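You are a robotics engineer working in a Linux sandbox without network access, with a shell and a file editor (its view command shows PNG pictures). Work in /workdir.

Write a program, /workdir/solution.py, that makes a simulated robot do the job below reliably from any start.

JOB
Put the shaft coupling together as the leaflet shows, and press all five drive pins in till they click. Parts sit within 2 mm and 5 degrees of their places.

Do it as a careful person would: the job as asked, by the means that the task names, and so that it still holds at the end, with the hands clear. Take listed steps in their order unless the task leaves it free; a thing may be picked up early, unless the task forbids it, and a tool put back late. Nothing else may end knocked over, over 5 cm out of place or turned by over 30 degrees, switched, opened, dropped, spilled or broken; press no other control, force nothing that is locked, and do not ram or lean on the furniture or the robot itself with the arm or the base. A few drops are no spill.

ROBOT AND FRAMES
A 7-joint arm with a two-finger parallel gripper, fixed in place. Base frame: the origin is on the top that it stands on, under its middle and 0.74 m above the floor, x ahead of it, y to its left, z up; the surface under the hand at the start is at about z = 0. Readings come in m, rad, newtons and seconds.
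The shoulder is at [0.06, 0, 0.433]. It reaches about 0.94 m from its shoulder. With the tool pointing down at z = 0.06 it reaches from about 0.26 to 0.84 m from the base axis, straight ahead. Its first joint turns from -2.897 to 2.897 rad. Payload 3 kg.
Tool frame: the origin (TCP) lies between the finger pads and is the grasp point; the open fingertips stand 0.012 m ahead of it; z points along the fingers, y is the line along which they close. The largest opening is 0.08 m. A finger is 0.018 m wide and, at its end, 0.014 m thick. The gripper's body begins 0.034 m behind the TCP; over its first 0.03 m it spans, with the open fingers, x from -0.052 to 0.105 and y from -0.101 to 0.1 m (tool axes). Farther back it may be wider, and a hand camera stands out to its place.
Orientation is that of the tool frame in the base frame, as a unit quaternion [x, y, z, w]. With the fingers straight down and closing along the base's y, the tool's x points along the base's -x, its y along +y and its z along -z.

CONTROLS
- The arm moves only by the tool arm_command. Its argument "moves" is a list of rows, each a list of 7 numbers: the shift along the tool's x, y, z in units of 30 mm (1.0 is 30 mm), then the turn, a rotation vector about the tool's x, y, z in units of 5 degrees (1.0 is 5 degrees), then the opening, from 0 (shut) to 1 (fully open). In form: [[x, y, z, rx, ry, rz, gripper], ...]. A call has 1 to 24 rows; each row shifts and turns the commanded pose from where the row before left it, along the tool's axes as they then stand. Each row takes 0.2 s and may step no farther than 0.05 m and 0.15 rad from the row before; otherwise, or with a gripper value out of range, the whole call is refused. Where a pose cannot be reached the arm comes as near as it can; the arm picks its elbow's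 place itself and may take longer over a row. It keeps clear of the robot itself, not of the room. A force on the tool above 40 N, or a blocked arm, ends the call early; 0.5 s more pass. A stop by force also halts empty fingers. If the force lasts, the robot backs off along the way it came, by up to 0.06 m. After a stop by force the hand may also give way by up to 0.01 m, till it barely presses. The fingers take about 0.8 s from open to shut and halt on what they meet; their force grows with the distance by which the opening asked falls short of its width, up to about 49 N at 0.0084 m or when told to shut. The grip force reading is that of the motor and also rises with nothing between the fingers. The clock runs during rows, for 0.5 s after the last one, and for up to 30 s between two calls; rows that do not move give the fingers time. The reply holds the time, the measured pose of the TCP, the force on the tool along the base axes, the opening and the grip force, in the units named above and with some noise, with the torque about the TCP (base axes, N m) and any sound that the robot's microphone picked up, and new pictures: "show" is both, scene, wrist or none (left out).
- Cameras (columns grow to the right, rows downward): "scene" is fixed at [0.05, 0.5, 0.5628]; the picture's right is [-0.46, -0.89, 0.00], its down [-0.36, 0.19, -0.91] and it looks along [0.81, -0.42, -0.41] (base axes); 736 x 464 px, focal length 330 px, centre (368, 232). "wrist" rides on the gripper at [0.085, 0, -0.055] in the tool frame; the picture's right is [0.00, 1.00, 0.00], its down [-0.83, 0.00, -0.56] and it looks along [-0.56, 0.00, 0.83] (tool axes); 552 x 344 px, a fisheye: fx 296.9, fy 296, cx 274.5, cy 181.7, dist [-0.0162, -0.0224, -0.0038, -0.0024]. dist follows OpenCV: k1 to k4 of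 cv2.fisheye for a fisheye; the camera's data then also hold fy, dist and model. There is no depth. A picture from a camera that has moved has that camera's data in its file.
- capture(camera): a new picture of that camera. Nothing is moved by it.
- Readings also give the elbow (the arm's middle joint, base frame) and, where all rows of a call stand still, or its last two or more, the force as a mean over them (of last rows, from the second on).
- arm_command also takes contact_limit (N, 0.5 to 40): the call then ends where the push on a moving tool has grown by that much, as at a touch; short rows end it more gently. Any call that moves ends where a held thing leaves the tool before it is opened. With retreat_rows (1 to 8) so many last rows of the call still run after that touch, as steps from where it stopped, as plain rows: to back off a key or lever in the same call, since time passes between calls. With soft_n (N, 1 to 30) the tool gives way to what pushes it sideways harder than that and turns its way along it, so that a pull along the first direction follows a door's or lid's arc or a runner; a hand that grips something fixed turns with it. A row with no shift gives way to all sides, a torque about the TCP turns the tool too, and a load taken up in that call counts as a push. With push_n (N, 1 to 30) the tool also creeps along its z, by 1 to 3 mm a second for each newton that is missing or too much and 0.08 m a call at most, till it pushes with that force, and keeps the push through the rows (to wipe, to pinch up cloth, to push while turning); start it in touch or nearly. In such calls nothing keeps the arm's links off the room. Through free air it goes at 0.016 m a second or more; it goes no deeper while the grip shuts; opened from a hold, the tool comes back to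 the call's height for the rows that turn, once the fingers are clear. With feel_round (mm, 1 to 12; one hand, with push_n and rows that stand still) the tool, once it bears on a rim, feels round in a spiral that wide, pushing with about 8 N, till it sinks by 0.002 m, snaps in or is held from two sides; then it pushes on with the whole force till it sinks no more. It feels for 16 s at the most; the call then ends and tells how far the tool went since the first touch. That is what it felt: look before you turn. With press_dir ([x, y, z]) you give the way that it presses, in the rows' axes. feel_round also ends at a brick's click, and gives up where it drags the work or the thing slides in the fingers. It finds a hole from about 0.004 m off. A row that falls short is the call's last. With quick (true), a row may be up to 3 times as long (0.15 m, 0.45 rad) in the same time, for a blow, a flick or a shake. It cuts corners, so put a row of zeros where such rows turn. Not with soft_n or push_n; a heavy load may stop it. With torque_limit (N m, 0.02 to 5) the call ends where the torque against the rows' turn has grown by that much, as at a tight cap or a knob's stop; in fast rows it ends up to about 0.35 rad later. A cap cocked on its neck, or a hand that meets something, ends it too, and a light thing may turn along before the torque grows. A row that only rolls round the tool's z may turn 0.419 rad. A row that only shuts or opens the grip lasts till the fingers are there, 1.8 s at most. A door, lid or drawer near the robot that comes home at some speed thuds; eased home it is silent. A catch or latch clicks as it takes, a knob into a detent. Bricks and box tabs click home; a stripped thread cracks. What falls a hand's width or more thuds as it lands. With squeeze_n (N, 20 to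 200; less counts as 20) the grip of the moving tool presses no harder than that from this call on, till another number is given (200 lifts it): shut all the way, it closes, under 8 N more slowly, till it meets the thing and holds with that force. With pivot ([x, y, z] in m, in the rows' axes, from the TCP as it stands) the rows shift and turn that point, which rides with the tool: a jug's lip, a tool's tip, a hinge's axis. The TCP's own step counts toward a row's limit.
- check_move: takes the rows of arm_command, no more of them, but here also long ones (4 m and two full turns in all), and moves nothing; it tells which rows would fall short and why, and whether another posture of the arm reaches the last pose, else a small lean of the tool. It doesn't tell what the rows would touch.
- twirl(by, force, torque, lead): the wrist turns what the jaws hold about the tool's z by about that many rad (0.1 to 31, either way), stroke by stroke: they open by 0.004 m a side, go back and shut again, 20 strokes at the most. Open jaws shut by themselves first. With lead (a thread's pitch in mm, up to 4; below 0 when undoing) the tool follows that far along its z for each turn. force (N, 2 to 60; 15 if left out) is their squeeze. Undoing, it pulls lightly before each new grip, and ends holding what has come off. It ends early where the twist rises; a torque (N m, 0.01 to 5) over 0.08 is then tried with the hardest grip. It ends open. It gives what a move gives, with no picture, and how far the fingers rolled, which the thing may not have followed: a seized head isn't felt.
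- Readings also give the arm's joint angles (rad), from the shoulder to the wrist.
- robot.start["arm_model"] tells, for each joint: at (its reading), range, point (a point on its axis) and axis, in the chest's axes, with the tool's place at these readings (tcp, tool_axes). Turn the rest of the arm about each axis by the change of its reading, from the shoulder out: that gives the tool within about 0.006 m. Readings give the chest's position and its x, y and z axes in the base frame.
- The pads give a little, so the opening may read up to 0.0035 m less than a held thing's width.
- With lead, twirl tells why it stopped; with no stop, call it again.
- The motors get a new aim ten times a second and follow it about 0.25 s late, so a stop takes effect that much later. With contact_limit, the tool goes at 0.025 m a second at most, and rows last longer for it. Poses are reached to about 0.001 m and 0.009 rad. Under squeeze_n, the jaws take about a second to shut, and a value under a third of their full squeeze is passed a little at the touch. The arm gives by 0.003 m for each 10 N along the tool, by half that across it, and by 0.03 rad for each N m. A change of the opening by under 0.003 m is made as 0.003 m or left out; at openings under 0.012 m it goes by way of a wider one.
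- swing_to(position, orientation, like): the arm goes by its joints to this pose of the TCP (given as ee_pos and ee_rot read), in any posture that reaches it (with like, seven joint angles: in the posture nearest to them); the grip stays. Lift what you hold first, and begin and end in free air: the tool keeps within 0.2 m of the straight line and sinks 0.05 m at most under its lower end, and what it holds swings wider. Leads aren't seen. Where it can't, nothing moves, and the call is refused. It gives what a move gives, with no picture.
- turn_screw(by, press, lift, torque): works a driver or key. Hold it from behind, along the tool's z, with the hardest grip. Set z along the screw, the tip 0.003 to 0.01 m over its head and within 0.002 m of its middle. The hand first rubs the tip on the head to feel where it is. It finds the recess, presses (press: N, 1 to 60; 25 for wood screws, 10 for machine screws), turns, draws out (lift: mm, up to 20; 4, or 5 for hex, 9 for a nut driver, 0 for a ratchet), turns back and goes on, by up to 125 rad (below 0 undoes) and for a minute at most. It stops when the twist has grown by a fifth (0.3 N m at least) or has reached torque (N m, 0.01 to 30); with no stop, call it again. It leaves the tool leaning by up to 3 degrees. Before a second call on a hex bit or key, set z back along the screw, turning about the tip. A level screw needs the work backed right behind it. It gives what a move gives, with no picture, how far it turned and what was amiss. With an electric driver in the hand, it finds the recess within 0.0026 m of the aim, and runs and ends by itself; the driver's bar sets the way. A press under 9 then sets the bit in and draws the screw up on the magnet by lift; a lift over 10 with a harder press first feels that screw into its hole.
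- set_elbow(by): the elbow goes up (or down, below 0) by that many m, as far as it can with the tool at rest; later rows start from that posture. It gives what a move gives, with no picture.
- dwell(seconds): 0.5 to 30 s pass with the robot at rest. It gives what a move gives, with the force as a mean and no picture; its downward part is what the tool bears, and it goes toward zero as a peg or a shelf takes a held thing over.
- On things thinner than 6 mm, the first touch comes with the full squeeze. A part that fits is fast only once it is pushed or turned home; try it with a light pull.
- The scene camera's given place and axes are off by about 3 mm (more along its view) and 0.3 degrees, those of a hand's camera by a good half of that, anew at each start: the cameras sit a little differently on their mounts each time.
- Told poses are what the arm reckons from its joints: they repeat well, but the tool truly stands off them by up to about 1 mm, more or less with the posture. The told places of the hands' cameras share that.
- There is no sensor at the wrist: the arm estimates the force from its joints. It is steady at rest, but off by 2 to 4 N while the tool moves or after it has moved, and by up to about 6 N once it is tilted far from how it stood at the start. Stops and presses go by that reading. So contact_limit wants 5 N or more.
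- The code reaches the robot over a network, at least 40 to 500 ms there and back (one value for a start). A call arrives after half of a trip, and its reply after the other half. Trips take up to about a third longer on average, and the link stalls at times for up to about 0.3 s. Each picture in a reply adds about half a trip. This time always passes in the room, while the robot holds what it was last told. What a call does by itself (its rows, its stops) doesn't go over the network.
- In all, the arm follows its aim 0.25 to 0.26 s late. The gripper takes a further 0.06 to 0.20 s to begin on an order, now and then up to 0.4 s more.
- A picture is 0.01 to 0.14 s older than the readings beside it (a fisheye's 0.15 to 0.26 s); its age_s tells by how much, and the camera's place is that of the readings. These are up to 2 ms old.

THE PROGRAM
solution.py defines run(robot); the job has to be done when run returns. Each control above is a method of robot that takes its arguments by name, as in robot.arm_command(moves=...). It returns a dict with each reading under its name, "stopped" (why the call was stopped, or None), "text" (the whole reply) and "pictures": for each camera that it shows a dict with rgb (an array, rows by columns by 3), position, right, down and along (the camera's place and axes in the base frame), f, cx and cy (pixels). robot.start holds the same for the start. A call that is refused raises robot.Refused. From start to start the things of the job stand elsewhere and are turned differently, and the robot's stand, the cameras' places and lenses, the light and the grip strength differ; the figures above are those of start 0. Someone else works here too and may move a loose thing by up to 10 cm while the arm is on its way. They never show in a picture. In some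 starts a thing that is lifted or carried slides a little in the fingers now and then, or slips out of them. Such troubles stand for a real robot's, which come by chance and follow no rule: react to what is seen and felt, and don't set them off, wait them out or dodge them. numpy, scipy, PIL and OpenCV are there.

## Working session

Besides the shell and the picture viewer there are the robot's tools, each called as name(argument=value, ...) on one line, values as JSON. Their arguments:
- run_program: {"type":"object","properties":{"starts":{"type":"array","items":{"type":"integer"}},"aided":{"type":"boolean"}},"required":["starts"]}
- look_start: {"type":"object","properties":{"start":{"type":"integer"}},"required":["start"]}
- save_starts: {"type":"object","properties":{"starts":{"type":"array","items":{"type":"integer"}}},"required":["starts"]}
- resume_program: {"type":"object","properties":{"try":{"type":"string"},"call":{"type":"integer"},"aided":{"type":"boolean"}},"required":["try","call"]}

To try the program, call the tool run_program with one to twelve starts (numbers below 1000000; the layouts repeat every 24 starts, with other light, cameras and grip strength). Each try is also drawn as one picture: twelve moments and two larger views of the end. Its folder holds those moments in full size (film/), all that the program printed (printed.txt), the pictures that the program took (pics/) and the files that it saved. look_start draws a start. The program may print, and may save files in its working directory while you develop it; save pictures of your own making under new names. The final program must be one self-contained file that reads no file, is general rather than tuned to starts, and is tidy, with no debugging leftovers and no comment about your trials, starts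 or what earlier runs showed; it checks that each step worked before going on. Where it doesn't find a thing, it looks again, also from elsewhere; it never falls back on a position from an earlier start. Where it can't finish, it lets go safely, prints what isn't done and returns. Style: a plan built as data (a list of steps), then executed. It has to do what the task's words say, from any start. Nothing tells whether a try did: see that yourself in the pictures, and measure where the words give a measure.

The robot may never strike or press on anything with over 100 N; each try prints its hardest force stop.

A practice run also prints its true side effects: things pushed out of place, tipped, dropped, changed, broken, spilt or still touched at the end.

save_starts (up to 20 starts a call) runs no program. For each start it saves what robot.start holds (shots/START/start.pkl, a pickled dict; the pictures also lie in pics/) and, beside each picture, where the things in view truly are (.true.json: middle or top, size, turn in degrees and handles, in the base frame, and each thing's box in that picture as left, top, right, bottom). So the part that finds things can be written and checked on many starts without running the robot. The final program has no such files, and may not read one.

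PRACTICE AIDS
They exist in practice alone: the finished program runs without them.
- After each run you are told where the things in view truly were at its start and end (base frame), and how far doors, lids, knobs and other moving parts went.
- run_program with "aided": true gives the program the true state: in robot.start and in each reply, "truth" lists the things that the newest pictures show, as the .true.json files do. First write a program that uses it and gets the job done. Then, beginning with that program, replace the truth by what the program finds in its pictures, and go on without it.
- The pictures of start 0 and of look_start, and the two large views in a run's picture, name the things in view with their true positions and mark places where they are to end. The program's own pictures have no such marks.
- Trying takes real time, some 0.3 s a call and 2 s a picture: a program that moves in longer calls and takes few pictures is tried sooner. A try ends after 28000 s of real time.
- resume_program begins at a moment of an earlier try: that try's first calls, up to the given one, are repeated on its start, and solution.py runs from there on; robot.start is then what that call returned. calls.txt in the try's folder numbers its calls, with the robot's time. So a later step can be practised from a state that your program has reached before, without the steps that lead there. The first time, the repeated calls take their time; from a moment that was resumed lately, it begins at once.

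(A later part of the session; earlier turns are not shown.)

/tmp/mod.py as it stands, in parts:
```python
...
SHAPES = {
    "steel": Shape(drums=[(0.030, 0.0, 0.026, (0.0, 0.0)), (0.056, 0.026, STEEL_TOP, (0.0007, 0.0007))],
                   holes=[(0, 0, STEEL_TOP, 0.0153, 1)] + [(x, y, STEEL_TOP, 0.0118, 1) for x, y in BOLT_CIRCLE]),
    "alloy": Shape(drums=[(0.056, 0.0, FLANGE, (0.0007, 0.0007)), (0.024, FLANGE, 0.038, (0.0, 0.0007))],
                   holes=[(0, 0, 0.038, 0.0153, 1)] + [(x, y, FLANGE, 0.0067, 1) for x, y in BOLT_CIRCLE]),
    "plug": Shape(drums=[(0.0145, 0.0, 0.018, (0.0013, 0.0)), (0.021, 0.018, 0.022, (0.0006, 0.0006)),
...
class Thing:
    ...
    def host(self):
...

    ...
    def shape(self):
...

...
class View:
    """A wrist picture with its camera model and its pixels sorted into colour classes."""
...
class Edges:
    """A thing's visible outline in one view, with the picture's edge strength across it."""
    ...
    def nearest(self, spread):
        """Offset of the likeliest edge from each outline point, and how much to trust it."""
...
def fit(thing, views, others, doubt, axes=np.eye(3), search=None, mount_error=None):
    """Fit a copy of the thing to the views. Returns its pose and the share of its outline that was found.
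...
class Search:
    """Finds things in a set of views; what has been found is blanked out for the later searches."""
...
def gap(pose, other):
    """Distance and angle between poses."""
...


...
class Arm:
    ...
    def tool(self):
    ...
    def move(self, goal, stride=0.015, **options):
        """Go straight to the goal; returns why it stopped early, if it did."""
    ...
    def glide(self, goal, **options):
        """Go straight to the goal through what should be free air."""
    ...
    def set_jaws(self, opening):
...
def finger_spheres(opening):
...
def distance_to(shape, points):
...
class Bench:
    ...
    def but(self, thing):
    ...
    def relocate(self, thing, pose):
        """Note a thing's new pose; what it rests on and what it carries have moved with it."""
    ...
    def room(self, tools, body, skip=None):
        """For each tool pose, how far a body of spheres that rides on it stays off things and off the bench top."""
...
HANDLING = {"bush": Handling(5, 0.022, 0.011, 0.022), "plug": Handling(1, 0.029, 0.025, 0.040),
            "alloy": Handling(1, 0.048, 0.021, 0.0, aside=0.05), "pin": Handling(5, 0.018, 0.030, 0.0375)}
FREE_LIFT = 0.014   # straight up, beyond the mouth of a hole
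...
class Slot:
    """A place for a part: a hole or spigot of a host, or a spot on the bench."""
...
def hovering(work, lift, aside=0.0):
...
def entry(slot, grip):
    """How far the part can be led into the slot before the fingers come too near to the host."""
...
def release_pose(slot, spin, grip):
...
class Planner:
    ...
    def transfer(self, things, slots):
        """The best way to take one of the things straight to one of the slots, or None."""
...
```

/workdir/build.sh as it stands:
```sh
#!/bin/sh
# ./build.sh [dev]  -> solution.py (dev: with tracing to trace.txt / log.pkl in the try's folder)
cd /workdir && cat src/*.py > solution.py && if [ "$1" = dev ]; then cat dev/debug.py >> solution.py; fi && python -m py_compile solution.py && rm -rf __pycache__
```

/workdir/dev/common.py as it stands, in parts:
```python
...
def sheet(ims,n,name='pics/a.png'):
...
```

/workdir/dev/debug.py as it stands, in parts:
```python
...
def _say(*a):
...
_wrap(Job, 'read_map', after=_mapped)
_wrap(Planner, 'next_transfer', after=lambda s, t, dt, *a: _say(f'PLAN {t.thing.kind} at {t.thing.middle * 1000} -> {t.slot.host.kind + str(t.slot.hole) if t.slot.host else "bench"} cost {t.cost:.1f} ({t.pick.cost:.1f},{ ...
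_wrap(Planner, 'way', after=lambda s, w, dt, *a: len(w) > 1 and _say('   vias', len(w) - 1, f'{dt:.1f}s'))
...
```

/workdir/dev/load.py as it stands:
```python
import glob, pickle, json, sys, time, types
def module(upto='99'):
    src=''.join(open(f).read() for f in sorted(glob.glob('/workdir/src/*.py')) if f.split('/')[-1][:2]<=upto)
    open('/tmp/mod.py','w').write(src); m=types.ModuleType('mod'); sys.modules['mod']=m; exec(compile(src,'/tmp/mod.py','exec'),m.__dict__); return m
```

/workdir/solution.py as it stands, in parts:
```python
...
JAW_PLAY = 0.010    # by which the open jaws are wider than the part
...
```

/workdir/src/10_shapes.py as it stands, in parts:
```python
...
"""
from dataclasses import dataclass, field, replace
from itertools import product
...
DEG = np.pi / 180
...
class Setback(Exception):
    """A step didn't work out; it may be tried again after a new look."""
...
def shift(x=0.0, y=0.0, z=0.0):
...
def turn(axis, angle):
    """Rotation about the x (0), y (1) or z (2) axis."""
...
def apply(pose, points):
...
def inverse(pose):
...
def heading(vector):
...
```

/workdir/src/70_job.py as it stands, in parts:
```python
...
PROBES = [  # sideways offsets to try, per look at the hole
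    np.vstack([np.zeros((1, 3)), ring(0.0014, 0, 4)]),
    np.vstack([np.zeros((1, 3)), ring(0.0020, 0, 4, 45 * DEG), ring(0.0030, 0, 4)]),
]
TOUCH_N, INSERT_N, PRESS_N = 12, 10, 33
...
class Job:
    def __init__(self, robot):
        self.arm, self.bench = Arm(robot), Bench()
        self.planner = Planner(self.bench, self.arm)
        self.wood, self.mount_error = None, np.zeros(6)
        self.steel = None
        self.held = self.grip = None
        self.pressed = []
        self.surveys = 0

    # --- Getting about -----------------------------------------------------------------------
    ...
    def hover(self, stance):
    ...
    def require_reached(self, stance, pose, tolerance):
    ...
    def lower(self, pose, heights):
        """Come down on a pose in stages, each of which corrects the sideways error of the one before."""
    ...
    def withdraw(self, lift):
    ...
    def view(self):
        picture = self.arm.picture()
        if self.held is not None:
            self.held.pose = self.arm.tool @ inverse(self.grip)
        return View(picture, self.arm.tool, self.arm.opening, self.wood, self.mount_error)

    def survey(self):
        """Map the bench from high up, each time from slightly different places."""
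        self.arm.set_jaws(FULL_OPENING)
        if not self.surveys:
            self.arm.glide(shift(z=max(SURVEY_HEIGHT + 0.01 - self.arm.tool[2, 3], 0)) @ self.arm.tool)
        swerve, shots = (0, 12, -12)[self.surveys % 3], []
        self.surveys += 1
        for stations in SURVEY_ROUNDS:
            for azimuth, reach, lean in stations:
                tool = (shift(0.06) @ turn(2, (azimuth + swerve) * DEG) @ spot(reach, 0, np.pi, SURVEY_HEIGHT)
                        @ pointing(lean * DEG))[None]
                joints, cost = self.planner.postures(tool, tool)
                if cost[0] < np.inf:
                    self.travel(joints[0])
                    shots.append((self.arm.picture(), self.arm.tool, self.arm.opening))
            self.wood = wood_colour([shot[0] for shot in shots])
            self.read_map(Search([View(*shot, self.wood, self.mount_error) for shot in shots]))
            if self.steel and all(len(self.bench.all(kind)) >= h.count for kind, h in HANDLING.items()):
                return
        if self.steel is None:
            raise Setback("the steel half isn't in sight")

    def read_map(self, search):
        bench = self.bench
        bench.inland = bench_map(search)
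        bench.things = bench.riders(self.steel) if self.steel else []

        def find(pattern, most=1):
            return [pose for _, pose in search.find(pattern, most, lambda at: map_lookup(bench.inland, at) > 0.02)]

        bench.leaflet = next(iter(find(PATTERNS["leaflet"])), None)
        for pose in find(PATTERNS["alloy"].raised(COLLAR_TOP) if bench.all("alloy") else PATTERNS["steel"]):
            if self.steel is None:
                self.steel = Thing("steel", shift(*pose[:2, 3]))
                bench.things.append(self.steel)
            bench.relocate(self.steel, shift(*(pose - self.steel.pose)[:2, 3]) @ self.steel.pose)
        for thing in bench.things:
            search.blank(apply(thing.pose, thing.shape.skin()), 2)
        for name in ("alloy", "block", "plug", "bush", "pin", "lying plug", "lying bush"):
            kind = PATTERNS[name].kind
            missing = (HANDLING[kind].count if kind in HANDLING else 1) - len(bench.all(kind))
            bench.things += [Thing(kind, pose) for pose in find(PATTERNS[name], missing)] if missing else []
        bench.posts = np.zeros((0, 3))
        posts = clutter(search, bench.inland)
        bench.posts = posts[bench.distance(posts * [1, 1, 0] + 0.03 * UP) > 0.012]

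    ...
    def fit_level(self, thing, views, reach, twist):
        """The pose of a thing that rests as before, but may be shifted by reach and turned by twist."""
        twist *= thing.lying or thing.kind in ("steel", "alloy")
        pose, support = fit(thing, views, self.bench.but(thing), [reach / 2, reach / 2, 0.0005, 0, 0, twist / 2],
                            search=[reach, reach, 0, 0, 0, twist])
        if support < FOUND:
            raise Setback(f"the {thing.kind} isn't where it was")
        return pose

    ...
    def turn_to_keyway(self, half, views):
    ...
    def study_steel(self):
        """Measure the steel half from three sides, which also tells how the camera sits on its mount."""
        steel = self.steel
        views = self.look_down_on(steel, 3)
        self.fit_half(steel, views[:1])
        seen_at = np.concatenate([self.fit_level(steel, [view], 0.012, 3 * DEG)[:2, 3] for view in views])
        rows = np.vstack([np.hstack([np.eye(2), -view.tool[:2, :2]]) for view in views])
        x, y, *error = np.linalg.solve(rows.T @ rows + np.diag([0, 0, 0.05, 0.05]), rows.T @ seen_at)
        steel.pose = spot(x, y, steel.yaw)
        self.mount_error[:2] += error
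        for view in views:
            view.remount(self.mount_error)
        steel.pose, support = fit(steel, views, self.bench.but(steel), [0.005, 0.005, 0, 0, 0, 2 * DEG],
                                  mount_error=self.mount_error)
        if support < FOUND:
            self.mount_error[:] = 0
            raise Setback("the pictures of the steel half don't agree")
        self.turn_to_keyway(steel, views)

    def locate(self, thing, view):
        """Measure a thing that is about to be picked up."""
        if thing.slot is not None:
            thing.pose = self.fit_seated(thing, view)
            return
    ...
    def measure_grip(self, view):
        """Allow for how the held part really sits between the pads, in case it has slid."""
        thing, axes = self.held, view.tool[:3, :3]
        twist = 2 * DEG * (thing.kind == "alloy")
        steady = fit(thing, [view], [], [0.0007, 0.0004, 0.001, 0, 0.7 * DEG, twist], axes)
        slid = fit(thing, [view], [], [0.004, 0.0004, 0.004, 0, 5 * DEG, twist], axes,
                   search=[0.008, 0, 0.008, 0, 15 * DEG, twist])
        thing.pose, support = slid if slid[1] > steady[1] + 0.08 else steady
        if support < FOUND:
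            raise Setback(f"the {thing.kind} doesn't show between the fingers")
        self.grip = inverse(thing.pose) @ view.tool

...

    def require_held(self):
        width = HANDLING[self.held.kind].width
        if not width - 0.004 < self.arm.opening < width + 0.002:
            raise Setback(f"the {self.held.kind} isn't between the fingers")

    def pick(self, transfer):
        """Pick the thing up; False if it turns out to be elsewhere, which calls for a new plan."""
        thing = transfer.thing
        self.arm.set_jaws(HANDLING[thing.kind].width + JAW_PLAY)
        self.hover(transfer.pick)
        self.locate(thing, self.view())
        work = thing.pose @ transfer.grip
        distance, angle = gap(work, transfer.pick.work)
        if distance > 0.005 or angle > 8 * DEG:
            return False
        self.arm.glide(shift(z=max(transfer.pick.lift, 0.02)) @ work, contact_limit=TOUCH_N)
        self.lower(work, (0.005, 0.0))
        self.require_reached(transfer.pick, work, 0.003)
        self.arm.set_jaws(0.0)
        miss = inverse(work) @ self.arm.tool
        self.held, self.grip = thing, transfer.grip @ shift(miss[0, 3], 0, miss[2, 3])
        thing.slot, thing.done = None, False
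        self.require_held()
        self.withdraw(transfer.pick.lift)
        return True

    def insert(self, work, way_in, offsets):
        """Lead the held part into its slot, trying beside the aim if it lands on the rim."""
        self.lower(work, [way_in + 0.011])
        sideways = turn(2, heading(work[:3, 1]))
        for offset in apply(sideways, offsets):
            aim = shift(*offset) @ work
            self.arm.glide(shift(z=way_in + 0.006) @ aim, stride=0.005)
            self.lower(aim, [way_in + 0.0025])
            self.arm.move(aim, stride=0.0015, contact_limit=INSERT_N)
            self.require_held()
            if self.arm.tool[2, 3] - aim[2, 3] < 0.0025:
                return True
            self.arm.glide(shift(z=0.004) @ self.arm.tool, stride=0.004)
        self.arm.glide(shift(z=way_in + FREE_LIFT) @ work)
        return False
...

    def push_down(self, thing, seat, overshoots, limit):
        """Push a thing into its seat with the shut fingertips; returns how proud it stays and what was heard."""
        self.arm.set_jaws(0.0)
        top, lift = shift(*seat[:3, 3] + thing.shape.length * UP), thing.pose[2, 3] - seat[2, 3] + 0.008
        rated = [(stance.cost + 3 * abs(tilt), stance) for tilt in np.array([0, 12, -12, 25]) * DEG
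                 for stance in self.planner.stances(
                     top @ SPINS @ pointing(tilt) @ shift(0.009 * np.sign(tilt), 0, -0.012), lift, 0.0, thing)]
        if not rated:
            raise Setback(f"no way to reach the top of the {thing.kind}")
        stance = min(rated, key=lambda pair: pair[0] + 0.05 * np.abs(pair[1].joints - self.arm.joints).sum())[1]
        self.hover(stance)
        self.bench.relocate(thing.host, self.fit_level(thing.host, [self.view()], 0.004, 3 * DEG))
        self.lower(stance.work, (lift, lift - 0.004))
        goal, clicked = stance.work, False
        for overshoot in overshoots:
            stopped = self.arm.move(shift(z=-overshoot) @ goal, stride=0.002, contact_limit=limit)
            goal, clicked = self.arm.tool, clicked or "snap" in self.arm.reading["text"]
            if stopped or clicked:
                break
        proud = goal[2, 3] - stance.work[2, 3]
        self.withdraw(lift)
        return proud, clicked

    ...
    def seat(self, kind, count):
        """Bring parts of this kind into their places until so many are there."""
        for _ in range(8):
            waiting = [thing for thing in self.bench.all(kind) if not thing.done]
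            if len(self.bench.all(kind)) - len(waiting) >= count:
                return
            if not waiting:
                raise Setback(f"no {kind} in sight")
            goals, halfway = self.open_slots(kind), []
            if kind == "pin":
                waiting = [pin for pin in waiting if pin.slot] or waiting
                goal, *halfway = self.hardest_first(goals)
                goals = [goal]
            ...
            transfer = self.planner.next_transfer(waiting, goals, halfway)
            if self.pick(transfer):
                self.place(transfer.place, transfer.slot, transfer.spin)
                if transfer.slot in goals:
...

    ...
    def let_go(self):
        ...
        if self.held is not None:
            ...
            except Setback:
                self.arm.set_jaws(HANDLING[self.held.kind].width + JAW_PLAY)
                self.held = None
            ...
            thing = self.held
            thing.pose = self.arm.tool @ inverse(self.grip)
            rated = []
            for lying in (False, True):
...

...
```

```bash
cd /workdir && python - <<'EOF'
p='/workdir/src/70_job.py'; s=open(p).read()
s=s.replace("self.held.pose = self.arm.tool @ inverse(self.grip)\n","self.held.pose = self.arm.tool @ inverse(self.grip.pose)\n")
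s=s.replace("self.grip = inverse(thing.pose) @ view.tool","self.grip.pose = inverse(thing.pose) @ view.tool")
s=s.replace('''            self.read_map(Search([View(*shot, self.wood, self.mount_error) for shot in shots]))
''','''            self.read_map()
''')
s=s.replace("swerve, shots = (0, 12, -12)[self.surveys % 3], []","swerve, self.shots = (0, 12, -12)[self.surveys % 3], []")
s=s.replace("                    shots.append(","                    self.shots.append(").replace("for shot in shots])","for shot in self.shots])")
s=s.replace('''    def read_map(self, search):
        bench = self.bench
''','''    def read_map(self):
        bench, search = self.bench, Search([View(*shot, self.wood, self.mount_error) for shot in self.shots])
''')
s=s.replace("        self.surveys = 0\n","        self.surveys, self.shots = 0, []\n")
s=s.replace('''        self.turn_to_keyway(steel, views)

''','''        self.turn_to_keyway(steel, views)
        measured = steel.pose
        self.read_map()
        steel.pose = measured

''')
s=s.replace('''twist *= thing.lying or thing.kind in ("steel", "alloy")''','''twist *= thing.lying or thing.kind in ("steel", "alloy", "block")''')
a=s.index('    def require_held'); b=s.index('    def push_down')
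s=s[:a]+'''    def require_held(self):
        if not -0.004 < self.arm.opening - self.grip.width < 0.003:
            raise Setback(f"the {self.held.kind} isn't between the fingers")

    def pick(self, transfer):
        """Pick the thing up; False if things turn out to lie otherwise, which calls for a new plan."""
        thing, grip = transfer.thing, transfer.grip
        self.arm.set_jaws(grip.opening)
        self.hover(transfer.pick)
        view = self.view()
        self.locate(thing, view)
        work = thing.pose @ grip.pose
        for other in self.bench.but(thing):
            if other.slot is None and distance_to(other.shape, apply(inverse(other.pose), [work[:3, 3]]))[0] < 0.05:
                with suppress(Setback):
                    self.bench.relocate(other, self.fit_level(other, [view], 0.004, 2 * DEG))
        distance, angle = gap(work, transfer.pick.work)
        if distance > 0.005 or angle > 8 * DEG or self.bench.room(work, finger_spheres(grip.opening), thing)[0] < -0.0015:
            return False
        self.lower(work, (max(transfer.pick.lift, 0.02), 0.005, 0.0))
        self.require_reached(transfer.pick, work, 0.003)
        miss = inverse(work) @ self.arm.tool
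        self.arm.set_jaws(0.0)
        self.held, self.grip = thing, replace(grip, pose=grip.pose @ shift(miss[0, 3], 0, miss[2, 3]))
        thing.slot, thing.done = None, False
        self.require_held()
        self.withdraw(transfer.pick.lift)
        return True

    def insert(self, work, way_in, offsets):
        """Lead the held part into its slot, trying beside the aim if it lands on the rim."""
        self.lower(work, [way_in + 0.011])
        for offset in apply(turn(2, heading(work[:3, 1])), offsets):
            aim = shift(*offset) @ work
            self.arm.glide(shift(z=way_in + 0.006) @ aim, stride=0.005)
            self.lower(aim, [way_in + 0.0025])
            self.arm.move(aim, stride=0.0015, contact_limit=INSERT_N)
            self.require_held()
            if self.arm.tool[2, 3] - aim[2, 3] < 0.0025:
                return True
            self.arm.glide(shift(z=0.004) @ self.arm.tool, stride=0.004)
        self.arm.glide(shift(z=way_in + FREE_LIFT) @ work)
        return False

    def mate(self, stance, slot, spin):
        """Measure both the held part and its host, and bring them together."""
        aside = HANDLING[self.held.kind].aside
        for look, offsets in enumerate(PROBES):
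            if aside or look:
                self.arm.glide(hovering(stance.work, stance.lift, aside))
            view = self.view()
            self.require_held()
            self.measure_grip(view)
            self.bench.relocate(slot.host, self.fit_level(slot.host, [view], 0.007, 4 * DEG))
            if self.insert(release_pose(slot, spin, self.grip), entry(slot, self.grip), offsets):
                return
        raise Setback(f"the {self.held.kind} doesn't go in")

    def place(self, stance, slot, spin):
        self.hover(stance)
        if slot.host is None:
            self.lower(stance.work, [stance.lift])
            self.arm.move(shift(z=0.0007) @ stance.work, stride=0.002, contact_limit=INSERT_N)
            self.require_held()
        else:
            self.mate(stance, slot, spin)
        self.arm.set_jaws(self.grip.width + 0.010)
        self.held.pose, self.held.slot = slot.pose @ spin, slot if slot.host else None
        self.held = None
        self.withdraw(stance.lift)

'''+s[b:]
s=s.replace('''            if self.pick(transfer):
''','''            if transfer is None:
                raise Setback(f"no way to take a {kind} to its place")
            if self.pick(transfer):
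''')
s=s.replace("for _ in range(8):","for _ in range(10):")
s=s.replace("self.arm.set_jaws(HANDLING[self.held.kind].width + JAW_PLAY)","self.arm.set_jaws(self.grip.opening)")
s=s.replace("thing.pose = self.arm.tool @ inverse(self.grip)\n","thing.pose = self.arm.tool @ inverse(self.grip.pose)\n")
open(p,'w').write(s)
p='/workdir/src/10_shapes.py'; s=open(p).read()
s=s.replace("from dataclasses","from contextlib import suppress\nfrom dataclasses")
open(p,'w').write(s)
p='/workdir/dev/debug.py'; s=open(p).read()
s=s.replace("after=lambda s, t, dt, *a: _say(f'PLAN","after=lambda s, t, dt, *a: t and _say(f'PLAN w{t.grip.width * 1000:.0f}")
open(p,'w').write(s)
EOF
./build.sh dev; grep -n "JAW_PLAY" src/*.py
```

```text
(no output)
```

run_program(starts=[26], aided=true)

```text
start 26: the program ran to its end; ended at 753 s after 425 calls; force stops 0; side effects: none; picture: runs/009_start26/film.png
truly, at the start (base frame, m): steel coupling half middle [0.587, 0.093, 0.023], turned 136.0 degrees; centring plug middle [0.404, -0.007, 0.02], turned -150.0 degrees; alloy coupling half middle [0.219, -0.06, 0.019], turned 131.0 degrees; buffer bush middle [0.701, 0.275, 0.01], turned -171.0 degrees; buffer bush middle [0.491, -0.027, 0.01], turned -52.0 degrees; buffer bush middle [0.442, 0.384, 0.01], turned 54.0 degrees; buffer bush middle [0.437, 0.248, 0.01], turned 75.0 degrees; buffer bush middle [0.493, 0.061, 0.01], turned -180.0 degrees; drive pin middle [0.706, 0.125, 0.008], turned 134.0 degrees; drive pin middle [0.422, 0.093, 0.008], turned 69.0 degrees; drive pin middle [0.385, -0.081, 0.008], turned 139.0 degrees; drive pin middle [0.381, 0.059, 0.008], turned 48.0 degrees; drive pin middle [0.455, -0.278, 0.008], turned 22.0 degrees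; pin block middle [0.417, -0.191, 0.013], turned -135.0 degrees; shaft coupling leaflet middle [0.728, -0.134, 0.133], turned -135.0 degrees; rust guard aerosol can middle [0.368, -0.58, 0.095], turned -155.0 degrees
truly, at the end (base frame, m): steel coupling half middle [0.585, 0.094, 0.023], turned 136.0 degrees; centring plug middle [0.586, 0.094, 0.048], turned -118.0 degrees; alloy coupling half middle [0.585, 0.094, 0.069], turned 135.0 degrees; drive pin middle [0.625, 0.088, 0.052], turned -50.0 degrees; drive pin middle [0.55, 0.075, 0.052], turned -59.0 degrees; drive pin middle [0.592, 0.054, 0.052], turned -64.0 degrees; drive pin middle [0.557, 0.122, 0.052], turned 142.0 degrees; drive pin middle [0.603, 0.13, 0.052], turned 34.0 degrees; shaft coupling leaflet middle [0.728, -0.134, 0.133], turned -135.0 degrees; pin block middle [0.417, -0.191, 0.013], turned -135.0 degrees
set pin 3 into its hole: the pin isn't where it was
The coupling is assembled and all five pins have clicked.
```

```bash
cd /workdir; cut -c1-190 runs/009_start26/trace.txt | sed 's/  */ /g' | grep -v "vias" | head -120
```

```text
[28] map 18s steel(0.587,0.096) alloy(0.219,-0.059) block(0.418,-0.189) plug(0.403,-0.007) bush(0.490,-0.024) bush(0.437,0.250) bush(0.492,0.062) bush(0.700,0.278) bush(0.440,0.385) pinL(0.3
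[63] fit_level steel v8 sup 0.77 d [ 0.02 -1.37 -0.14] r [-0. -0. -0.14] TRUE-ERR [-0.1 2.1 -0.14] yaw -143.8 
[63] fit_level steel v8 sup 0.77 d [ 0.01 0. -0.03] r [-0. -0. 0.] TRUE-ERR [-0.09 2.1 -0.17] yaw -143.8 
[63] fit_level steel v9 sup 0.74 d [-1.63 -0.55 -0.07] r [0. 0. 0.18] TRUE-ERR [-1.72 1.55 -0.21] yaw -143.6 
[63] fit_level steel v10 sup 0.87 d [ 0.07 -1.54 -0.16] r [-0. 0. 0.05] TRUE-ERR [-0.03 0.56 -0.3 ] yaw -143.7 
[63] study_steel steel v10 sup 0.80 d [ 0.01 0.01 -0. ] r [-0. -0. 0.04] TRUE-ERR [-0.68 1.37 -0. ] yaw -143.7 mount [ 0.3 -0.65 -0.69] [-0.02 0.21 0.01]
[63] map 17s steel(0.586,0.095) alloy(0.217,-0.060) block(0.416,-0.189) plug(0.402,-0.004) bush(0.490,-0.026) bush(0.436,0.249) bush(0.699,0.276) bush(0.491,0.062) bush(0.441,0.384) pinL(0.3
[63] PLAN w22 bush at [440.93 383.7 10. ] -> steel4 cost 0.9 (0.0,0.8) tilts 0,-0 q [ 0.79 0.66 -0. 2.18 0. 0.3 1.57] [ 0.24 0.58 -0. 2.15 -0. 0.41 1.52] 4.6s
[91] fit_level bush v11 sup 0.96 d [-0.54 0.49 -0.25] r [-0. -0. -0.] TRUE-ERR [ 0.02 0.49 -0.25] 
[99] pick True 0.0207
[103] measure_grip bush v12 sup 0.81 d [-0.55 -0.21 0.19] r [-0. -0.39 -0. ] TRUE-ERR [-0.02 0.39 0.36] 
[103] measure_grip bush v12 sup 0.88 d [-1.8 -0.22 1.04] r [-0. -1.98 -0. ] TRUE-ERR [ 0.33 -0.81 -0.49] 
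[103] fit_level steel v12 sup 0.86 d [ 0.2 -0.67 -0.15] r [ 0. -0. -0.04] TRUE-ERR [-0.48 0.7 -0.15] yaw 0.2 
[109] arm_command STOP stopped in row 5: the force on the tool changed by as much as was asked; the commanded pose now lies on the row's line, as far along as the tool got [] F [-0.9, -1
[114] arm_command STOP stopped in row 6: the force on the tool changed by as much as was asked; the commanded pose now lies on the row's line, as far along as the tool got [] F [-1.2, 0.
[118] arm_command STOP stopped in row 7: the force on the tool changed by as much as was asked; the commanded pose now lies on the row's line, as far along as the tool got [] F [-2.0, 0.
[124] insert True way 9.3 off [-0.63 -0.23 0.19] F [3.1, 2.4, 0.8]
[129] fit_seated bush v13 sup 0.98 d [-0.55 0.26 -1.12] r [-0.88 -0.64 -0. ] TRUE-ERR [-0.63 -0.03 -1.27] 
[129] PLAN w22 bush at [436.23 249.15 10. ] -> steel0 cost 0.9 (0.0,0.8) tilts 0,-0 q [ 0.58 0.55 -0. 2.47 0. 0.12 1.37] [ 0.24 0.49 -0. 2.32 0. 0.33 1.27] 3.6s
[135] fit_level bush v14 sup 1.00 d [-0.76 0.52 -0.24] r [-0. -0. -0.] TRUE-ERR [-0.24 1.01 -0.24] 
[144] pick True 0.021
[146] measure_grip bush v15 sup 0.82 d [-0.57 0.17 -0.01] r [-0. -0.39 -0. ] TRUE-ERR [-0.49 -0.17 -0.23] 
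[146] measure_grip bush v15 sup 0.85 d [-1.3 0.17 0.52] r [-0. -2.11 -0. ] TRUE-ERR [-0.11 -0.79 -0.76] 
[146] fit_level steel v15 sup 0.83 d [-0.41 0.75 0.24] r [ 0. -0. 0.28] TRUE-ERR [0.11 0.45 0.08] yaw -0.5 
[153] insert True way 8.6 off [ 0.25 -0.51 -0.04] F [-0.2, 1.4, 0.2]
[158] fit_seated bush v16 sup 1.00 d [-0.1 0.17 -0.12] r [-0.77 -0.42 -0. ] TRUE-ERR [ 0. 1.17 -0.04] 
[158] PLAN w22 bush at [490.36 -25.95 10. ] -> steel1 cost 1.0 (0.0,0.8) tilts 0,-0 q [-0.06 0.53 -0. 2.54 0. 0.08 -0.58] [ 0.15 0.47 -0. 2.37 0. 0.3 -0.66] 3.3s
[166] fit_level bush v17 sup 0.98 d [-0.48 -1.44 -0.25] r [ 0. -0. -0.] TRUE-ERR [ 0.18 1.37 -0.25] 
[166] fit_level block v17 sup 1.00 d [ 1.19 -1.07 -0.19] r [-0. 0. -0.] TRUE-ERR [ 0.2 1.38 -0.19] 
[174] pick True 0.0207
[176] measure_grip bush v18 sup 0.78 d [-0.39 0.61 0.27] r [ 0. -0.32 -0. ] TRUE-ERR [ 0.12 1.31 -0.02] 
[176] measure_grip bush v18 sup 0.89 d [-1.34 0.66 0.94] r [ 0. -2.45 0. ] TRUE-ERR [ 0.73 2.03 -0.69] 
[176] fit_level steel v18 sup 0.80 d [-0.22 0.07 -0.15] r [ 0. -0. -0.17] TRUE-ERR [-0.12 0.53 -0.07] yaw -0.7 
[183] insert True way 9.1 off [1.38 0.76 0.89] F [2.4, 3.7, 2.5]
[188] fit_seated bush v19 sup 1.00 d [ 0.23 -0.5 -0.02] r [ 0.87 -0.62 -0. ] TRUE-ERR [-0.1 1.05 -0.09] 
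[188] PLAN w22 bush at [698.68 276.31 10. ] -> steel3 cost 1.0 (0.0,0.8) tilts 0,-0 q [ 0.41 0.97 -0. 1.51 -0. 0.66 -0.64] [ 0.16 0.6 -0. 2.1 -0. 0.44 -0.65] 2.5s
[194] fit_level bush v20 sup 0.95 d [-1.25 -0.14 -0.25] r [ 0. -0. -0.] TRUE-ERR [-0.46 1.26 -0.25] 
[203] pick True 0.021
[205] measure_grip bush v21 sup 0.81 d [-0.51 0.46 -0.06] r [ 0. -0.39 -0. ] TRUE-ERR [ 0.46 1.62 -0.49] 
[205] measure_grip bush v21 sup 0.89 d [-1.33 0.47 0.52] r [ 0. -2.38 0. ] TRUE-ERR [ 1.02 2.23 -1.07] 
[205] fit_level steel v21 sup 0.81 d [0.06 0.37 0.17] r [-0. 0. -0.37] TRUE-ERR [-0.06 0.9 0.1 ] yaw -1.1 
[213] insert True way 8.7 off [0.71 0.52 1.34] F [1.9, 2.3, 1.9]
[218] fit_seated bush v22 sup 0.96 d [-0.32 -0.04 -0.48] r [ 0.64 -0.83 -0. ] TRUE-ERR [-0.77 1.26 -0.37] 
[218] PLAN w22 bush at [490.94 61.86 10. ] -> steel2 cost 1.6 (0.6,0.8) tilts 0,-0 q [ 0.14 0.53 -0. 2.52 0. 0.09 0.14] [ 0.1 0.53 -0. 2.24 -0. 0.37 0.09] 2.6s
[223] fit_level bush v23 sup 0.98 d [-0.95 -0.76 -0.28] r [ 0. -0. -0.] TRUE-ERR [-0.53 0.92 -0.28] 
[223] fit_level steel v23 sup 0.75 d [ 0.59 -0.43 -0.08] r [0. 0. 0.19] TRUE-ERR [0.54 1.47 0.02] yaw -0.9 
[232] pick True 0.021
[235] measure_grip bush v24 sup 0.67 d [-0.57 0.34 -0.21] r [-0. -0.35 -0. ] TRUE-ERR [-0.07 0.72 0.33] 
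[235] measure_grip bush v24 sup 0.89 d [-2.16 0.49 0.83] r [ 0. -2.57 0. ] TRUE-ERR [ 1.52 0.89 -0.71] 
[235] fit_level steel v24 sup 0.88 d [-0.45 0.13 0.28] r [0. 0. 0.21] TRUE-ERR [0.09 1.61 0.3 ] yaw -0.7 
[242] insert True way 8.8 off [ 0.73 -0.45 1.21] F [2.8, -0.1, 2.1]
[247] fit_seated bush v25 sup 1.00 d [-0.57 -0.2 -1.42] r [ 0.08 -1.34 -0. ] TRUE-ERR [-0.29 1.06 -1.12] 
[247] PLAN w29 plug at [401.94 -3.81 20. ] -> steel0 cost 0.9 (0.1,0.3) tilts 15,15 q [-0.01 0.4 -0. 2.63 -0.01 0.37 -0. ] [ 0.2 0.58 0.01 2.02 -0.13 0.79 -0.24] 1.0s
[252] fit_level plug v26 sup 0.86 d [ 2.56 -0.25 -0.48] r [-0. -0. -0.] TRUE-ERR [ 0.59 0.88 -0.48] 
[260] pick True 0.0274
[263] measure_grip plug v27 sup 0.85 d [-0.53 0.63 -0.33] r [ 0. -0.4 0. ] TRUE-ERR [ 0.28 1.11 -0.7 ] 
[263] measure_grip plug v27 sup 0.96 d [-2.84 0.49 1.06] r [0. 3.14 0. ] TRUE-ERR [ 1.95 1.96 -2.64] 
[263] fit_level steel v27 sup 0.78 d [-0.13 0.43 -0.19] r [-0. 0. 0.18] TRUE-ERR [-0.04 2.03 0.12] yaw 1.5 
[271] arm_command STOP stopped in row 12: the force on the tool changed by as much as was asked; the commanded pose now lies on the row's line, as far along as the tool got [] F [1.1, 1.
[276] arm_command STOP stopped in row 9: the force on the tool changed by as much as was asked; the commanded pose now lies on the row's line, as far along as the tool got [] F [-0.2, -1
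[282] arm_command STOP stopped in row 10: the force on the tool changed by as much as was asked; the commanded pose now lies on the row's line, as far along as the tool got [] F [0.4, 2.
[287] arm_command STOP stopped in row 8: the force on the tool changed by as much as was asked; the commanded pose now lies on the row's line, as far along as the tool got [] F [-1.3, 2.
[292] arm_command STOP stopped in row 8: the force on the tool changed by as much as was asked; the commanded pose now lies on the row's line, as far along as the tool got [] F [-0.9, 0.
[294] insert False way 18.0 off [-0.24 0.05 31.99] F [0.7, -0.7, -1.6]
[296] measure_grip plug v28 sup 0.77 d [-0.22 0.03 -0.53] r [0. 0.08 0. ] TRUE-ERR [ 1.3 1.86 -1.71] 
[296] measure_grip plug v28 sup 0.95 d [ 0.96 0.15 -1.75] r [ 0. -8.31 0. ] TRUE-ERR [ 0.53 1.54 -0.22] 
[296] fit_level steel v28 sup 0.79 d [-0.15 0.28 -0.19] r [-0. 0. 0.15] TRUE-ERR [ 0.82 1.31 -0.07] yaw 0.7 
[304] insert True way 18.0 off [ 0.24 0.09 -0.22] F [-0.9, 0.4, -0.1]
[309] fit_seated plug v29 sup 0.85 d [-0.09 -0.21 -1.31] r [-0.19 0.14 -0. ] TRUE-ERR [-0.27 1.1 -1.39] 
[314] fit_level alloy v30 sup 0.82 d [ 2.31 0.23 -0.81] r [-0. 0. 0.02] TRUE-ERR [-0.08 0.72 -0.81] yaw -143.7 
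[314] PLAN w48 alloy at [218.92 -59.28 18.19] -> steel0 cost 1.7 (0.4,0.0) tilts 45,45 q [-0.35 0.48 0. 2.71 -0.02 0.75 0. ] [ 0.08 0.92 -0. 1.41 0.22 1.58 0.22] 1.2s
[319] fit_level alloy v31 sup 0.65 d [ 2.05 0.7 -0.77] r [-0. 0. -0.57] TRUE-ERR [ 0.13 0.75 -0.77] yaw -0.3 
[328] pick True 0.0456
[335] measure_grip alloy v32 sup 0.66 d [-0.61 0.38 -0.85] r [ 0. 1.1 -0.59] TRUE-ERR [ 1.37 0.78 -0.2 ] yaw -0.9 
[335] measure_grip alloy v32 sup 0.80 d [-3.55 0.81 2.99] r [ 0.05 4.19 -1.66] TRUE-ERR [ 0.85 1.35 -4.99] yaw -0.2 
[335] fit_level steel v32 sup 0.92 d [-0.16 -0.47 0.32] r [-0. 0. -1.01] TRUE-ERR [0.66 0.84 0.25] yaw -0.3 
[345] arm_command STOP stopped in row 14: the force on the tool changed by as much as was asked; the commanded pose now lies on the row's line, as far along as the tool got [] F [0.2, 2.
[352] insert True way 18.0 off [1.12 0.25 0.92] F [-3.9, -3.4, -0.3]
[357] fit_seated alloy v33 sup 0.83 d [ 0.19 -0.01 -1.96] r [-0.83 0.71 0.59] TRUE-ERR [-0.15 0.83 -1.71] yaw 0.3 
[357] PLAN w18 pin at [ 454.15 -276.14 7.8 ] -> alloy4 cost 2.1 (0.7,0.9) tilts 45,-39 q [-0.83 0.88 -0.02 1.78 0.56 1.18 0.34] [ 0.21 0.91 0.19 1.42 -0.42 1.49 -3.39] 1.2s
[368] fit_level pin v34 sup 0.96 d [-0.33 -1.52 -0.16] r [ 0. -0. -3.65] TRUE-ERR [ 0.08 0.62 -0.35] 
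[376] pick True 0.0168
[393] measure_grip pin v35 sup 0.97 d [-0.16 -0.73 -0.97] r [ 0. -0.03 -0. ] TRUE-ERR [-0.38 0.62 0.2 ] 
[393] measure_grip pin v35 sup 0.89 d [ 0.76 -0.77 -1.92] r [ 0. -4.06 -0. ] TRUE-ERR [0.51 1.6 0.35] 
[393] fit_level alloy v35 sup 0.77 d [-0.31 -0.38 -0.49] r [ 0. -0. -0.06] TRUE-ERR [-0.69 0.17 -0.24] yaw 0.2 
[400] insert True way 10.0 off [-0.12 0.12 0.65] F [-1.7, 1.9, 1.5]
[404] fit_seated pin v36 sup 0.90 d [-0.06 -0.33 -0.34] r [ 1.14 -0.96 -0. ] TRUE-ERR [-0.35 0.85 -0.08] 
[413] fit_level alloy v37 sup 0.65 d [ 0.06 0.76 -0.74] r [-0. -0. 0.22] TRUE-ERR [-0.63 0.93 -0.98] yaw 0.4 
[420] arm_command ['heard: snap'] F [-2.8, 0.7, 10.1] at [603.4 130.1 86.3]
[423] push 1.0 True
[423] PLAN w18 pin at [380.69 61.35 7.8 ] -> alloy0 cost 3.3 (1.8,0.7) tilts 45,-39 q [-0.28 0.54 0.06 2.77 2.23 0.85 -0.22] [ 1.59 0.91 -0.95 2.5 0.29 0.05 1.34] 2.0s
[434] fit_level pin v38 sup 0.96 d [ 0.24 -0.52 -0.06] r [ 0. -0. -0.32] TRUE-ERR [-0.17 0.22 -0.26] 
[434] fit_level pin v38 sup 0.97 d [ 1.39 -1.48 -0.08] r [-0. 0. 1.28] TRUE-ERR [ 0.2 0.67 -0.27] 
[443] pick True 0.0168
[451] measure_grip pin v39 sup 0.97 d [ 0.52 0.61 -0.64] r [-0. 0.06 0. ] TRUE-ERR [ 0.21 0.05 -0.02] 
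[451] measure_grip pin v39 sup 0.70 d [ 6.96 0.37 -3.42] r [-0. 1.53 0. ] TRUE-ERR [-4.84 4.54 -1.94] 
[451] fit_level alloy v39 sup 0.72 d [ 0.78 -1.04 -0. ] r [ 0. 0. -0.31] TRUE-ERR [ 0.15 -0.11 -0.98] yaw 0.1 
[458] insert True way 10.0 off [-0.11 0.12 -0.01] F [-0.3, 2.6, 4.2]
[463] fit_seated pin v40 sup 0.88 d [ 0.09 -0.4 -0.2 ] r [ 2. 1.42 -0. ] TRUE-ERR [ 0.4 0.22 -0.68] 
[473] fit_level alloy v41 sup 0.72 d [-0.27 0.28 -0.32] r [-0. -0. -0.18] TRUE-ERR [-0.12 0.17 -1.3 ] yaw -0.1 
[480] arm_command ['heard: snap'] F [-6.0, 2.8, 12.3] at [557.8 122.3 85.8]
[483] push 1.3 True
[483] PLAN w18 pin at [422.2 93.67 7.73] -> alloy1 cost 1.5 (0.5,0.5) tilts 45,-39 q [-0.06 0.56 -0.03 2.59 1.87 0.81 -0.01] [ 0.06 0.37 0.01 2.45 2.02 0.49 -2.69] 0.6s
[491] !! SETBACK in pick the pin isn't where it was
[524] map 8s steel(0.583,0.095) block(0.416,-0.189) pinL(0.384,-0.079) pinL(0.705,0.126) pinL(0.433,0.004) posts 15 leaflet True
[536] fit_level alloy v50 sup 0.73 d [2.38 0.59 0.09] r [-0. -0. 1.42] TRUE-ERR [-0.2 1. -1.21] yaw -0.1 
[536] PLAN w18 pin at [433. 3.91 7.8 ] -> alloy1 cost 3.0 (1.4,0.5) tilts 35,-49 q [ 0.02 0.68 0. 2.14 -0.04 0.93 -0.02] [-0.01 0.4 -0.01 2.5 2.11 0.72 -2.86] 0.4s
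[541] fit_level pin v51 sup 0.99 d [ 1.39 1.03 -0. ] r [-0. 0. 1.2] TRUE-ERR [ 0.34 0.91 -0.2 ] 
[549] pick True 0.0168
[556] measure_grip pin v52 sup 1.00 d [-0.55 0.4 -0.19] r [ 0. 0.04 -0. ] TRUE-ERR [0.29 0.47 0.36] 
[556] measure_grip pin v52 sup 1.00 d [-0.74 0.4 -0.01] r [ 0. 0.18 -0. ] TRUE-ERR [0.47 0.65 0.38] 
[556] fit_level alloy v52 sup 0.84 d [0.53 0.24 1.07] r [-0. 0. -0.08] TRUE-ERR [ 0.33 1.25 -0.14] yaw -0.2 
[562] arm_command STOP stopped in row 4: the force on the tool changed by as much as was asked; the commanded pose now lies on the row's line, as far along as the tool got [] F [-1.0, 0.
[567] insert True way 10.0 off [-1.09 0.49 0.43] F [-0.3, 0.1, 0.7]
[572] fit_seated pin v53 sup 0.87 d [-0.77 0.96 -0.4 ] r [-1.74 0.07 -0.01] TRUE-ERR [ 0.17 1.55 -0.04] 
[581] fit_level alloy v54 sup 0.62 d [-1.09 -0.25 -0.51] r [-0. -0. -0.6] TRUE-ERR [ 0.24 1. -0.65] yaw 0.2 
[588] arm_command ['heard: snap'] F [-4.8, -1.8, 11.7] at [551.6 75.5 86. ]
[591] push 0.6 True
[591] PLAN w18 pin at [384.1 -79.47 7.8 ] -> bench cost 0.7 (0.6,0.0) tilts 0,0 q [-0.26 0.5 0. 2.76 0. -0.12 0.45] [0.78 0.54 0. 2.57 0. 0.03 0.25] 2.3s
[598] fit_level pin v55 sup 0.99 d [-2.38 0.45 -0.25] r [0. 0. 0.44] TRUE-ERR [ 0.36 0.36 -0.45] 
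```

```bash
cd /workdir && cat >> dev/common.py <<'EOF'
class Log:
    def __init__(s,m,run):
        s.m=m; s.L=pickle.load(open(glob.glob(f'/workdir/runs/{run}*/log.pkl')[-1],'rb')); s.pics={e[1]:e for e in s.L if e[0]=='pic'}; s.fits=[e for e in s.L if e[0]=='fit']
        last=s.pics[max(s.pics)]; s.wood,s.mount=last[5],last[6]; s.cache={}
    def view(s,n):
        if n not in s.cache:
            e=s.pics[n]; p=dict(e[2]); p['rgb']=cv2.imdecode(p['rgb'],1); v=s.m.View(p,e[3],e[4],s.wood if e[5] is None else e[5],s.mount); v.truth=p['truth']; s.cache[n]=v
        return s.cache[n]
    def case(s,f,pose=None):
        m=s.m; others=[m.Thing(k,p) for k,p,h in f[5]]; host=[o for o,x in zip(others,f[5]) if x[2]]
        return m.Thing(f[2],f[3] if pose is None else pose,m.Slot(np.eye(4),host[0]) if host else None),[s.view(n) for n in f[4]],others
    def find(s,who,n,kind=None): return [f for f in s.fits if f[1]==who and f[4][-1]==n and kind in(None,f[2])]
def dots(m,view,things,others,scale,box,cols=((0,255,0),(255,0,255))):
    im=cv2.resize(np.clip(view.rgb[...,::-1]*(110/np.median(view.rgb[...,1])),0,255).astype(np.uint8),None,fx=scale,fy=scale,interpolation=cv2.INTER_CUBIC); allp=[]
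    for t,col in zip(things,cols):
        e=m.Edges(view,t,others,3); allp.append(e.pixels)
        for p in e.pixels: cv2.circle(im,tuple(np.round((p+.5)*scale-.5).astype(int).tolist()),1,col,-1)
    a=np.vstack(allp); c=((a.max(0)+a.min(0))/2*scale).astype(int) if len(a) else np.array(im.shape[1::-1])//2
    x=np.clip(c[0]-box//2,0,im.shape[1]-box); y=np.clip(c[1]-box//2,0,im.shape[0]-box); return im[y:y+box,x:x+box]
EOF
cd dev && python -c "
from common import *
m=module('70'); L=Log(m,'009_start26'); ims=[]
for who,n,sc in [('measure_grip',12,5),('measure_grip',27,3.6),('measure_grip',32,1.6),('fit_level',11,7),('fit_level',26,4),('fit_level',30,2.2)]:
    f=L.find(who,n)[0]; t,v,o=L.case(f,f[9]); ims.append(dots(m,v[0],[t],o,sc,540))
sheet(ims,3)"
```

```text
(no output)
```

View /workdir/pics/a.png

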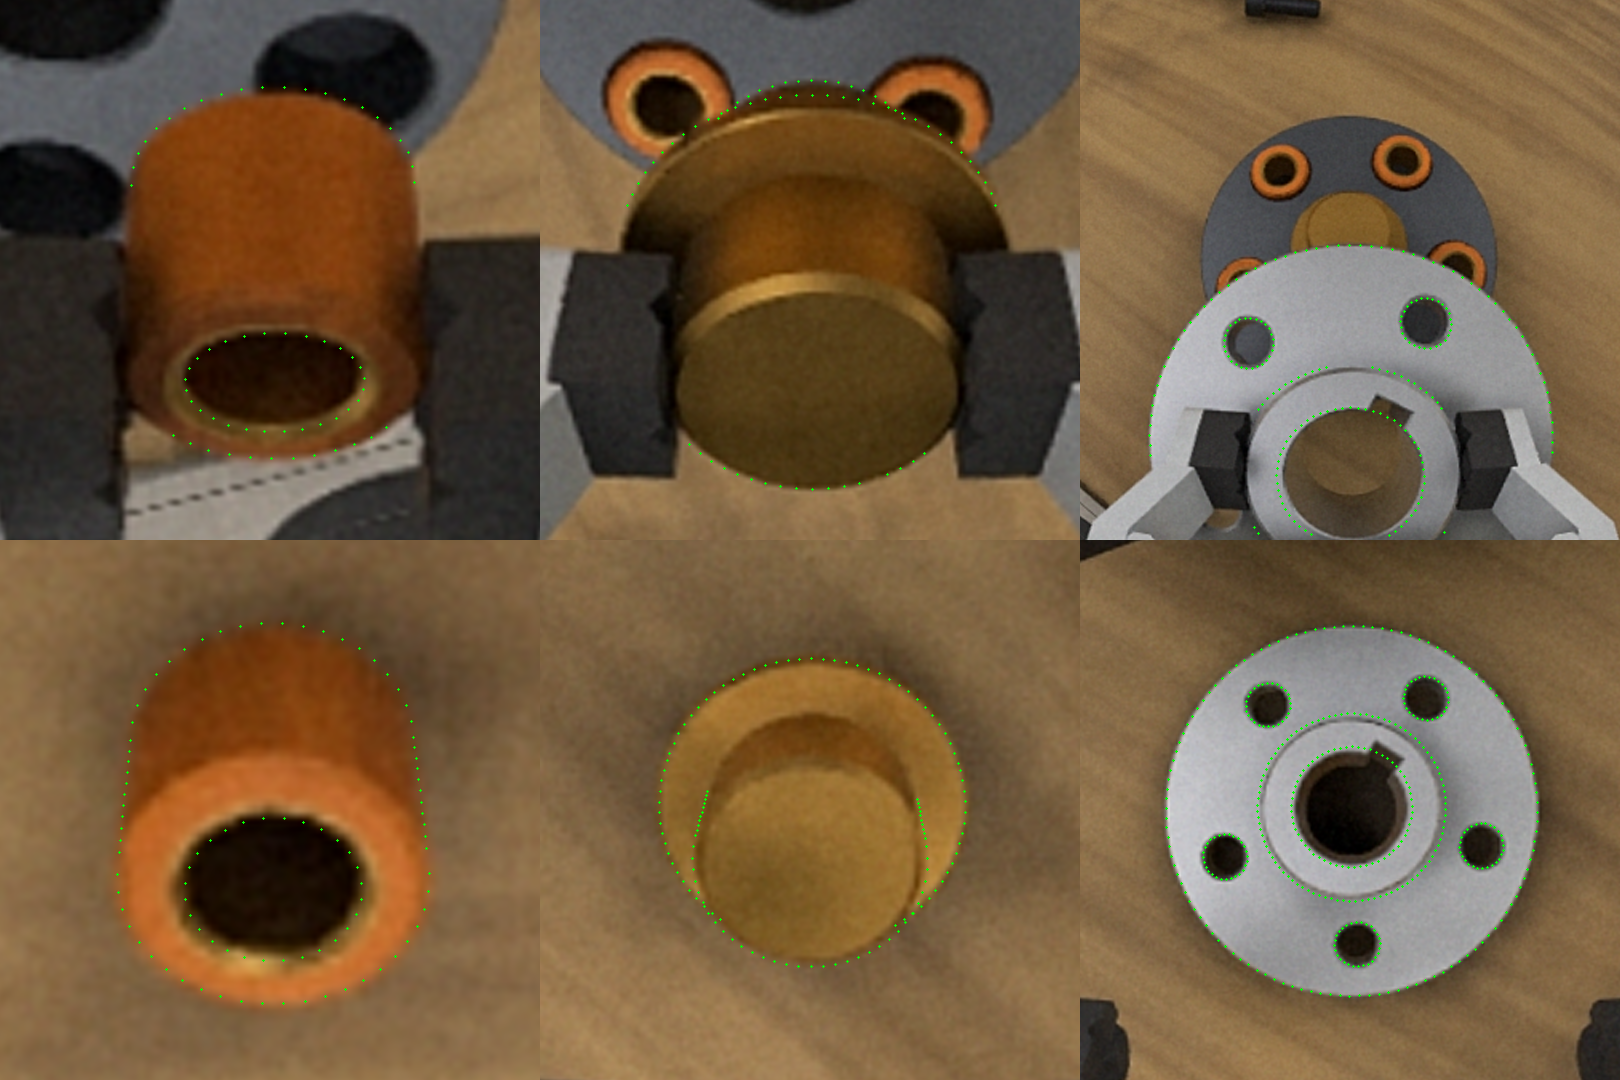

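```bash
cd /workdir && cat > dev/tune.py <<'EOF'
from common import *
m=module('70'); kind=sys.argv[1]; logs=[Log(m,r) for r in sys.argv[2:]]; BC=m.BOLT_CIRCLE; S=m.SHAPES[kind]
P={'bush':dict(R=11,H=20,c=1,r=6.2,dz=0),'plug':dict(R=14.2,H=40,c=1.3,Rc=20.7,t=4,cc=.6),'alloy':dict(R=56,F=12,c=.7,Rh=23.5,H=38,ch=.7,rb=14.8,rh=6.7),
   'steel':dict(R=56,z0=26,c=.7,rb=14.8,rp=11.8),'pin':dict(R=5.8,L=43,c=1.3,Rh=9,h=11,c1=.4,c2=.7)}[kind]
def setp(p):
    g={k:v/1000 for k,v in p.items()}
    if kind=='bush': S.drums=[(g['R'],0,g['H'],(g['c'],g['c']))]; S.holes=[(0,0,g['H']-g['dz'],g['r'],1),(0,0,g['dz'],g['r'],-1)]
    if kind=='plug': a=(g['H']-g['t'])/2; S.drums=[(g['R'],0,a,(g['c'],0)),(g['Rc'],a,a+g['t'],(g['cc'],g['cc'])),(g['R'],a+g['t'],g['H'],(0,g['c']))]
    if kind=='alloy': S.drums=[(g['R'],0,g['F'],(g['c'],g['c'])),(g['Rh'],g['F'],g['H'],(0,g['ch']))]; S.holes=[(0,0,g['H'],g['rb'],1)]+[(x,y,g['F'],g['rh'],1) for x,y in BC]
    if kind=='steel': S.drums=[(.03,0,g['z0'],(0,0)),(g['R'],g['z0'],.046,(g['c'],g['c']))]; S.holes=[(0,0,.046,g['rb'],1)]+[(x,y,.046,g['rp'],1) for x,y in BC]
    if kind=='pin': S.drums=[(g['R'],0,g['L']-g['h'],(g['c'],0)),(g['Rh'],g['L']-g['h'],g['L'],(g['c1'],g['c2']))]
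cases=[]
for L in logs:
    seen=set()
    for f in L.fits:
        if f[2]!=kind or f[1] not in('fit_level','measure_grip') or f[10]<.55 or f[4][0] in seen: continue
        seen.add(f[4][0]); pose=f[9].copy() if f[1]=='fit_level' else f[3].copy(); d=np.array(f[6],float)
        if f[1]=='fit_level': d[2]=.0002; pose[2,3]=S.lying_z if pose[2,2]<.7 else round(pose[2,3]/.05)*.05
        else: d[[0,2,4]]=.0005,.0005,.004
        cases.append((*L.case(f,pose),d,f[7]))
cases=[cases[i] for i in np.unique(np.linspace(0,len(cases)-1,24).astype(int))]
def cost(p):
    setp(p); tot=[]
    for t,v,o,d,ax in cases:
        pose,_=m.fit(t,v,o,d,ax); e=m.Edges(v[0],m.Thing(kind,pose,t.slot),o,4); off,w=e.nearest(1.5); tot.append(np.sum(w*np.exp(-off**2/(2*.6**2)))/max(w.sum(),1e-9))
    return -np.mean(tot)
best=cost(P); print(kind,len(cases),round(best,3))
for step in(.4,.4,.2,.1):
    for k in P:
        for sg in(1,-1):
            moved=False
            for _ in range(2):
                q=dict(P); q[k]=round(q[k]+sg*step,2)
                if k[0]=='c' and q[k]<.1: break
                c=cost(q)
                if c<best-.002: best,P,moved=c,q,True
                else: break
            if moved: break
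print(kind,round(best,3),P)
EOF
export OMP_NUM_THREADS=1; cd dev; (for k in bush plug steel; do python tune.py $k 009_start26; done > /tmp/a.txt 2>&1 & for k in alloy pin; do python tune.py $k 009_start26; done > /tmp/b.txt 2>&1; wait); cat /tmp/a.txt /tmp/b.txt
```

```text
bush 10 -0.558
bush -0.782 {'R': 10.9, 'H': 19.4, 'c': 1.8, 'r': 6.1, 'dz': -0.1}
plug 3 -0.583
plug -0.643 {'R': 14.0, 'H': 40.6, 'c': 1.3, 'Rc': 20.7, 't': 4.8, 'cc': 0.2}
steel 12 -0.712
steel -0.796 {'R': 55.9, 'z0': 27.0, 'c': 0.1, 'rb': 14.1, 'rp': 11.2}
alloy 14 -0.614
alloy -0.755 {'R': 55.8, 'F': 12.2, 'c': 0.7, 'Rh': 23.1, 'H': 38, 'ch': 0.7, 'rb': 14.2, 'rh': 6.7}
pin 13 -0.821
pin -0.857 {'R': 5.8, 'L': 43, 'c': 1.5, 'Rh': 8.8, 'h': 11, 'c1': 0.6, 'c2': 0.7}
```

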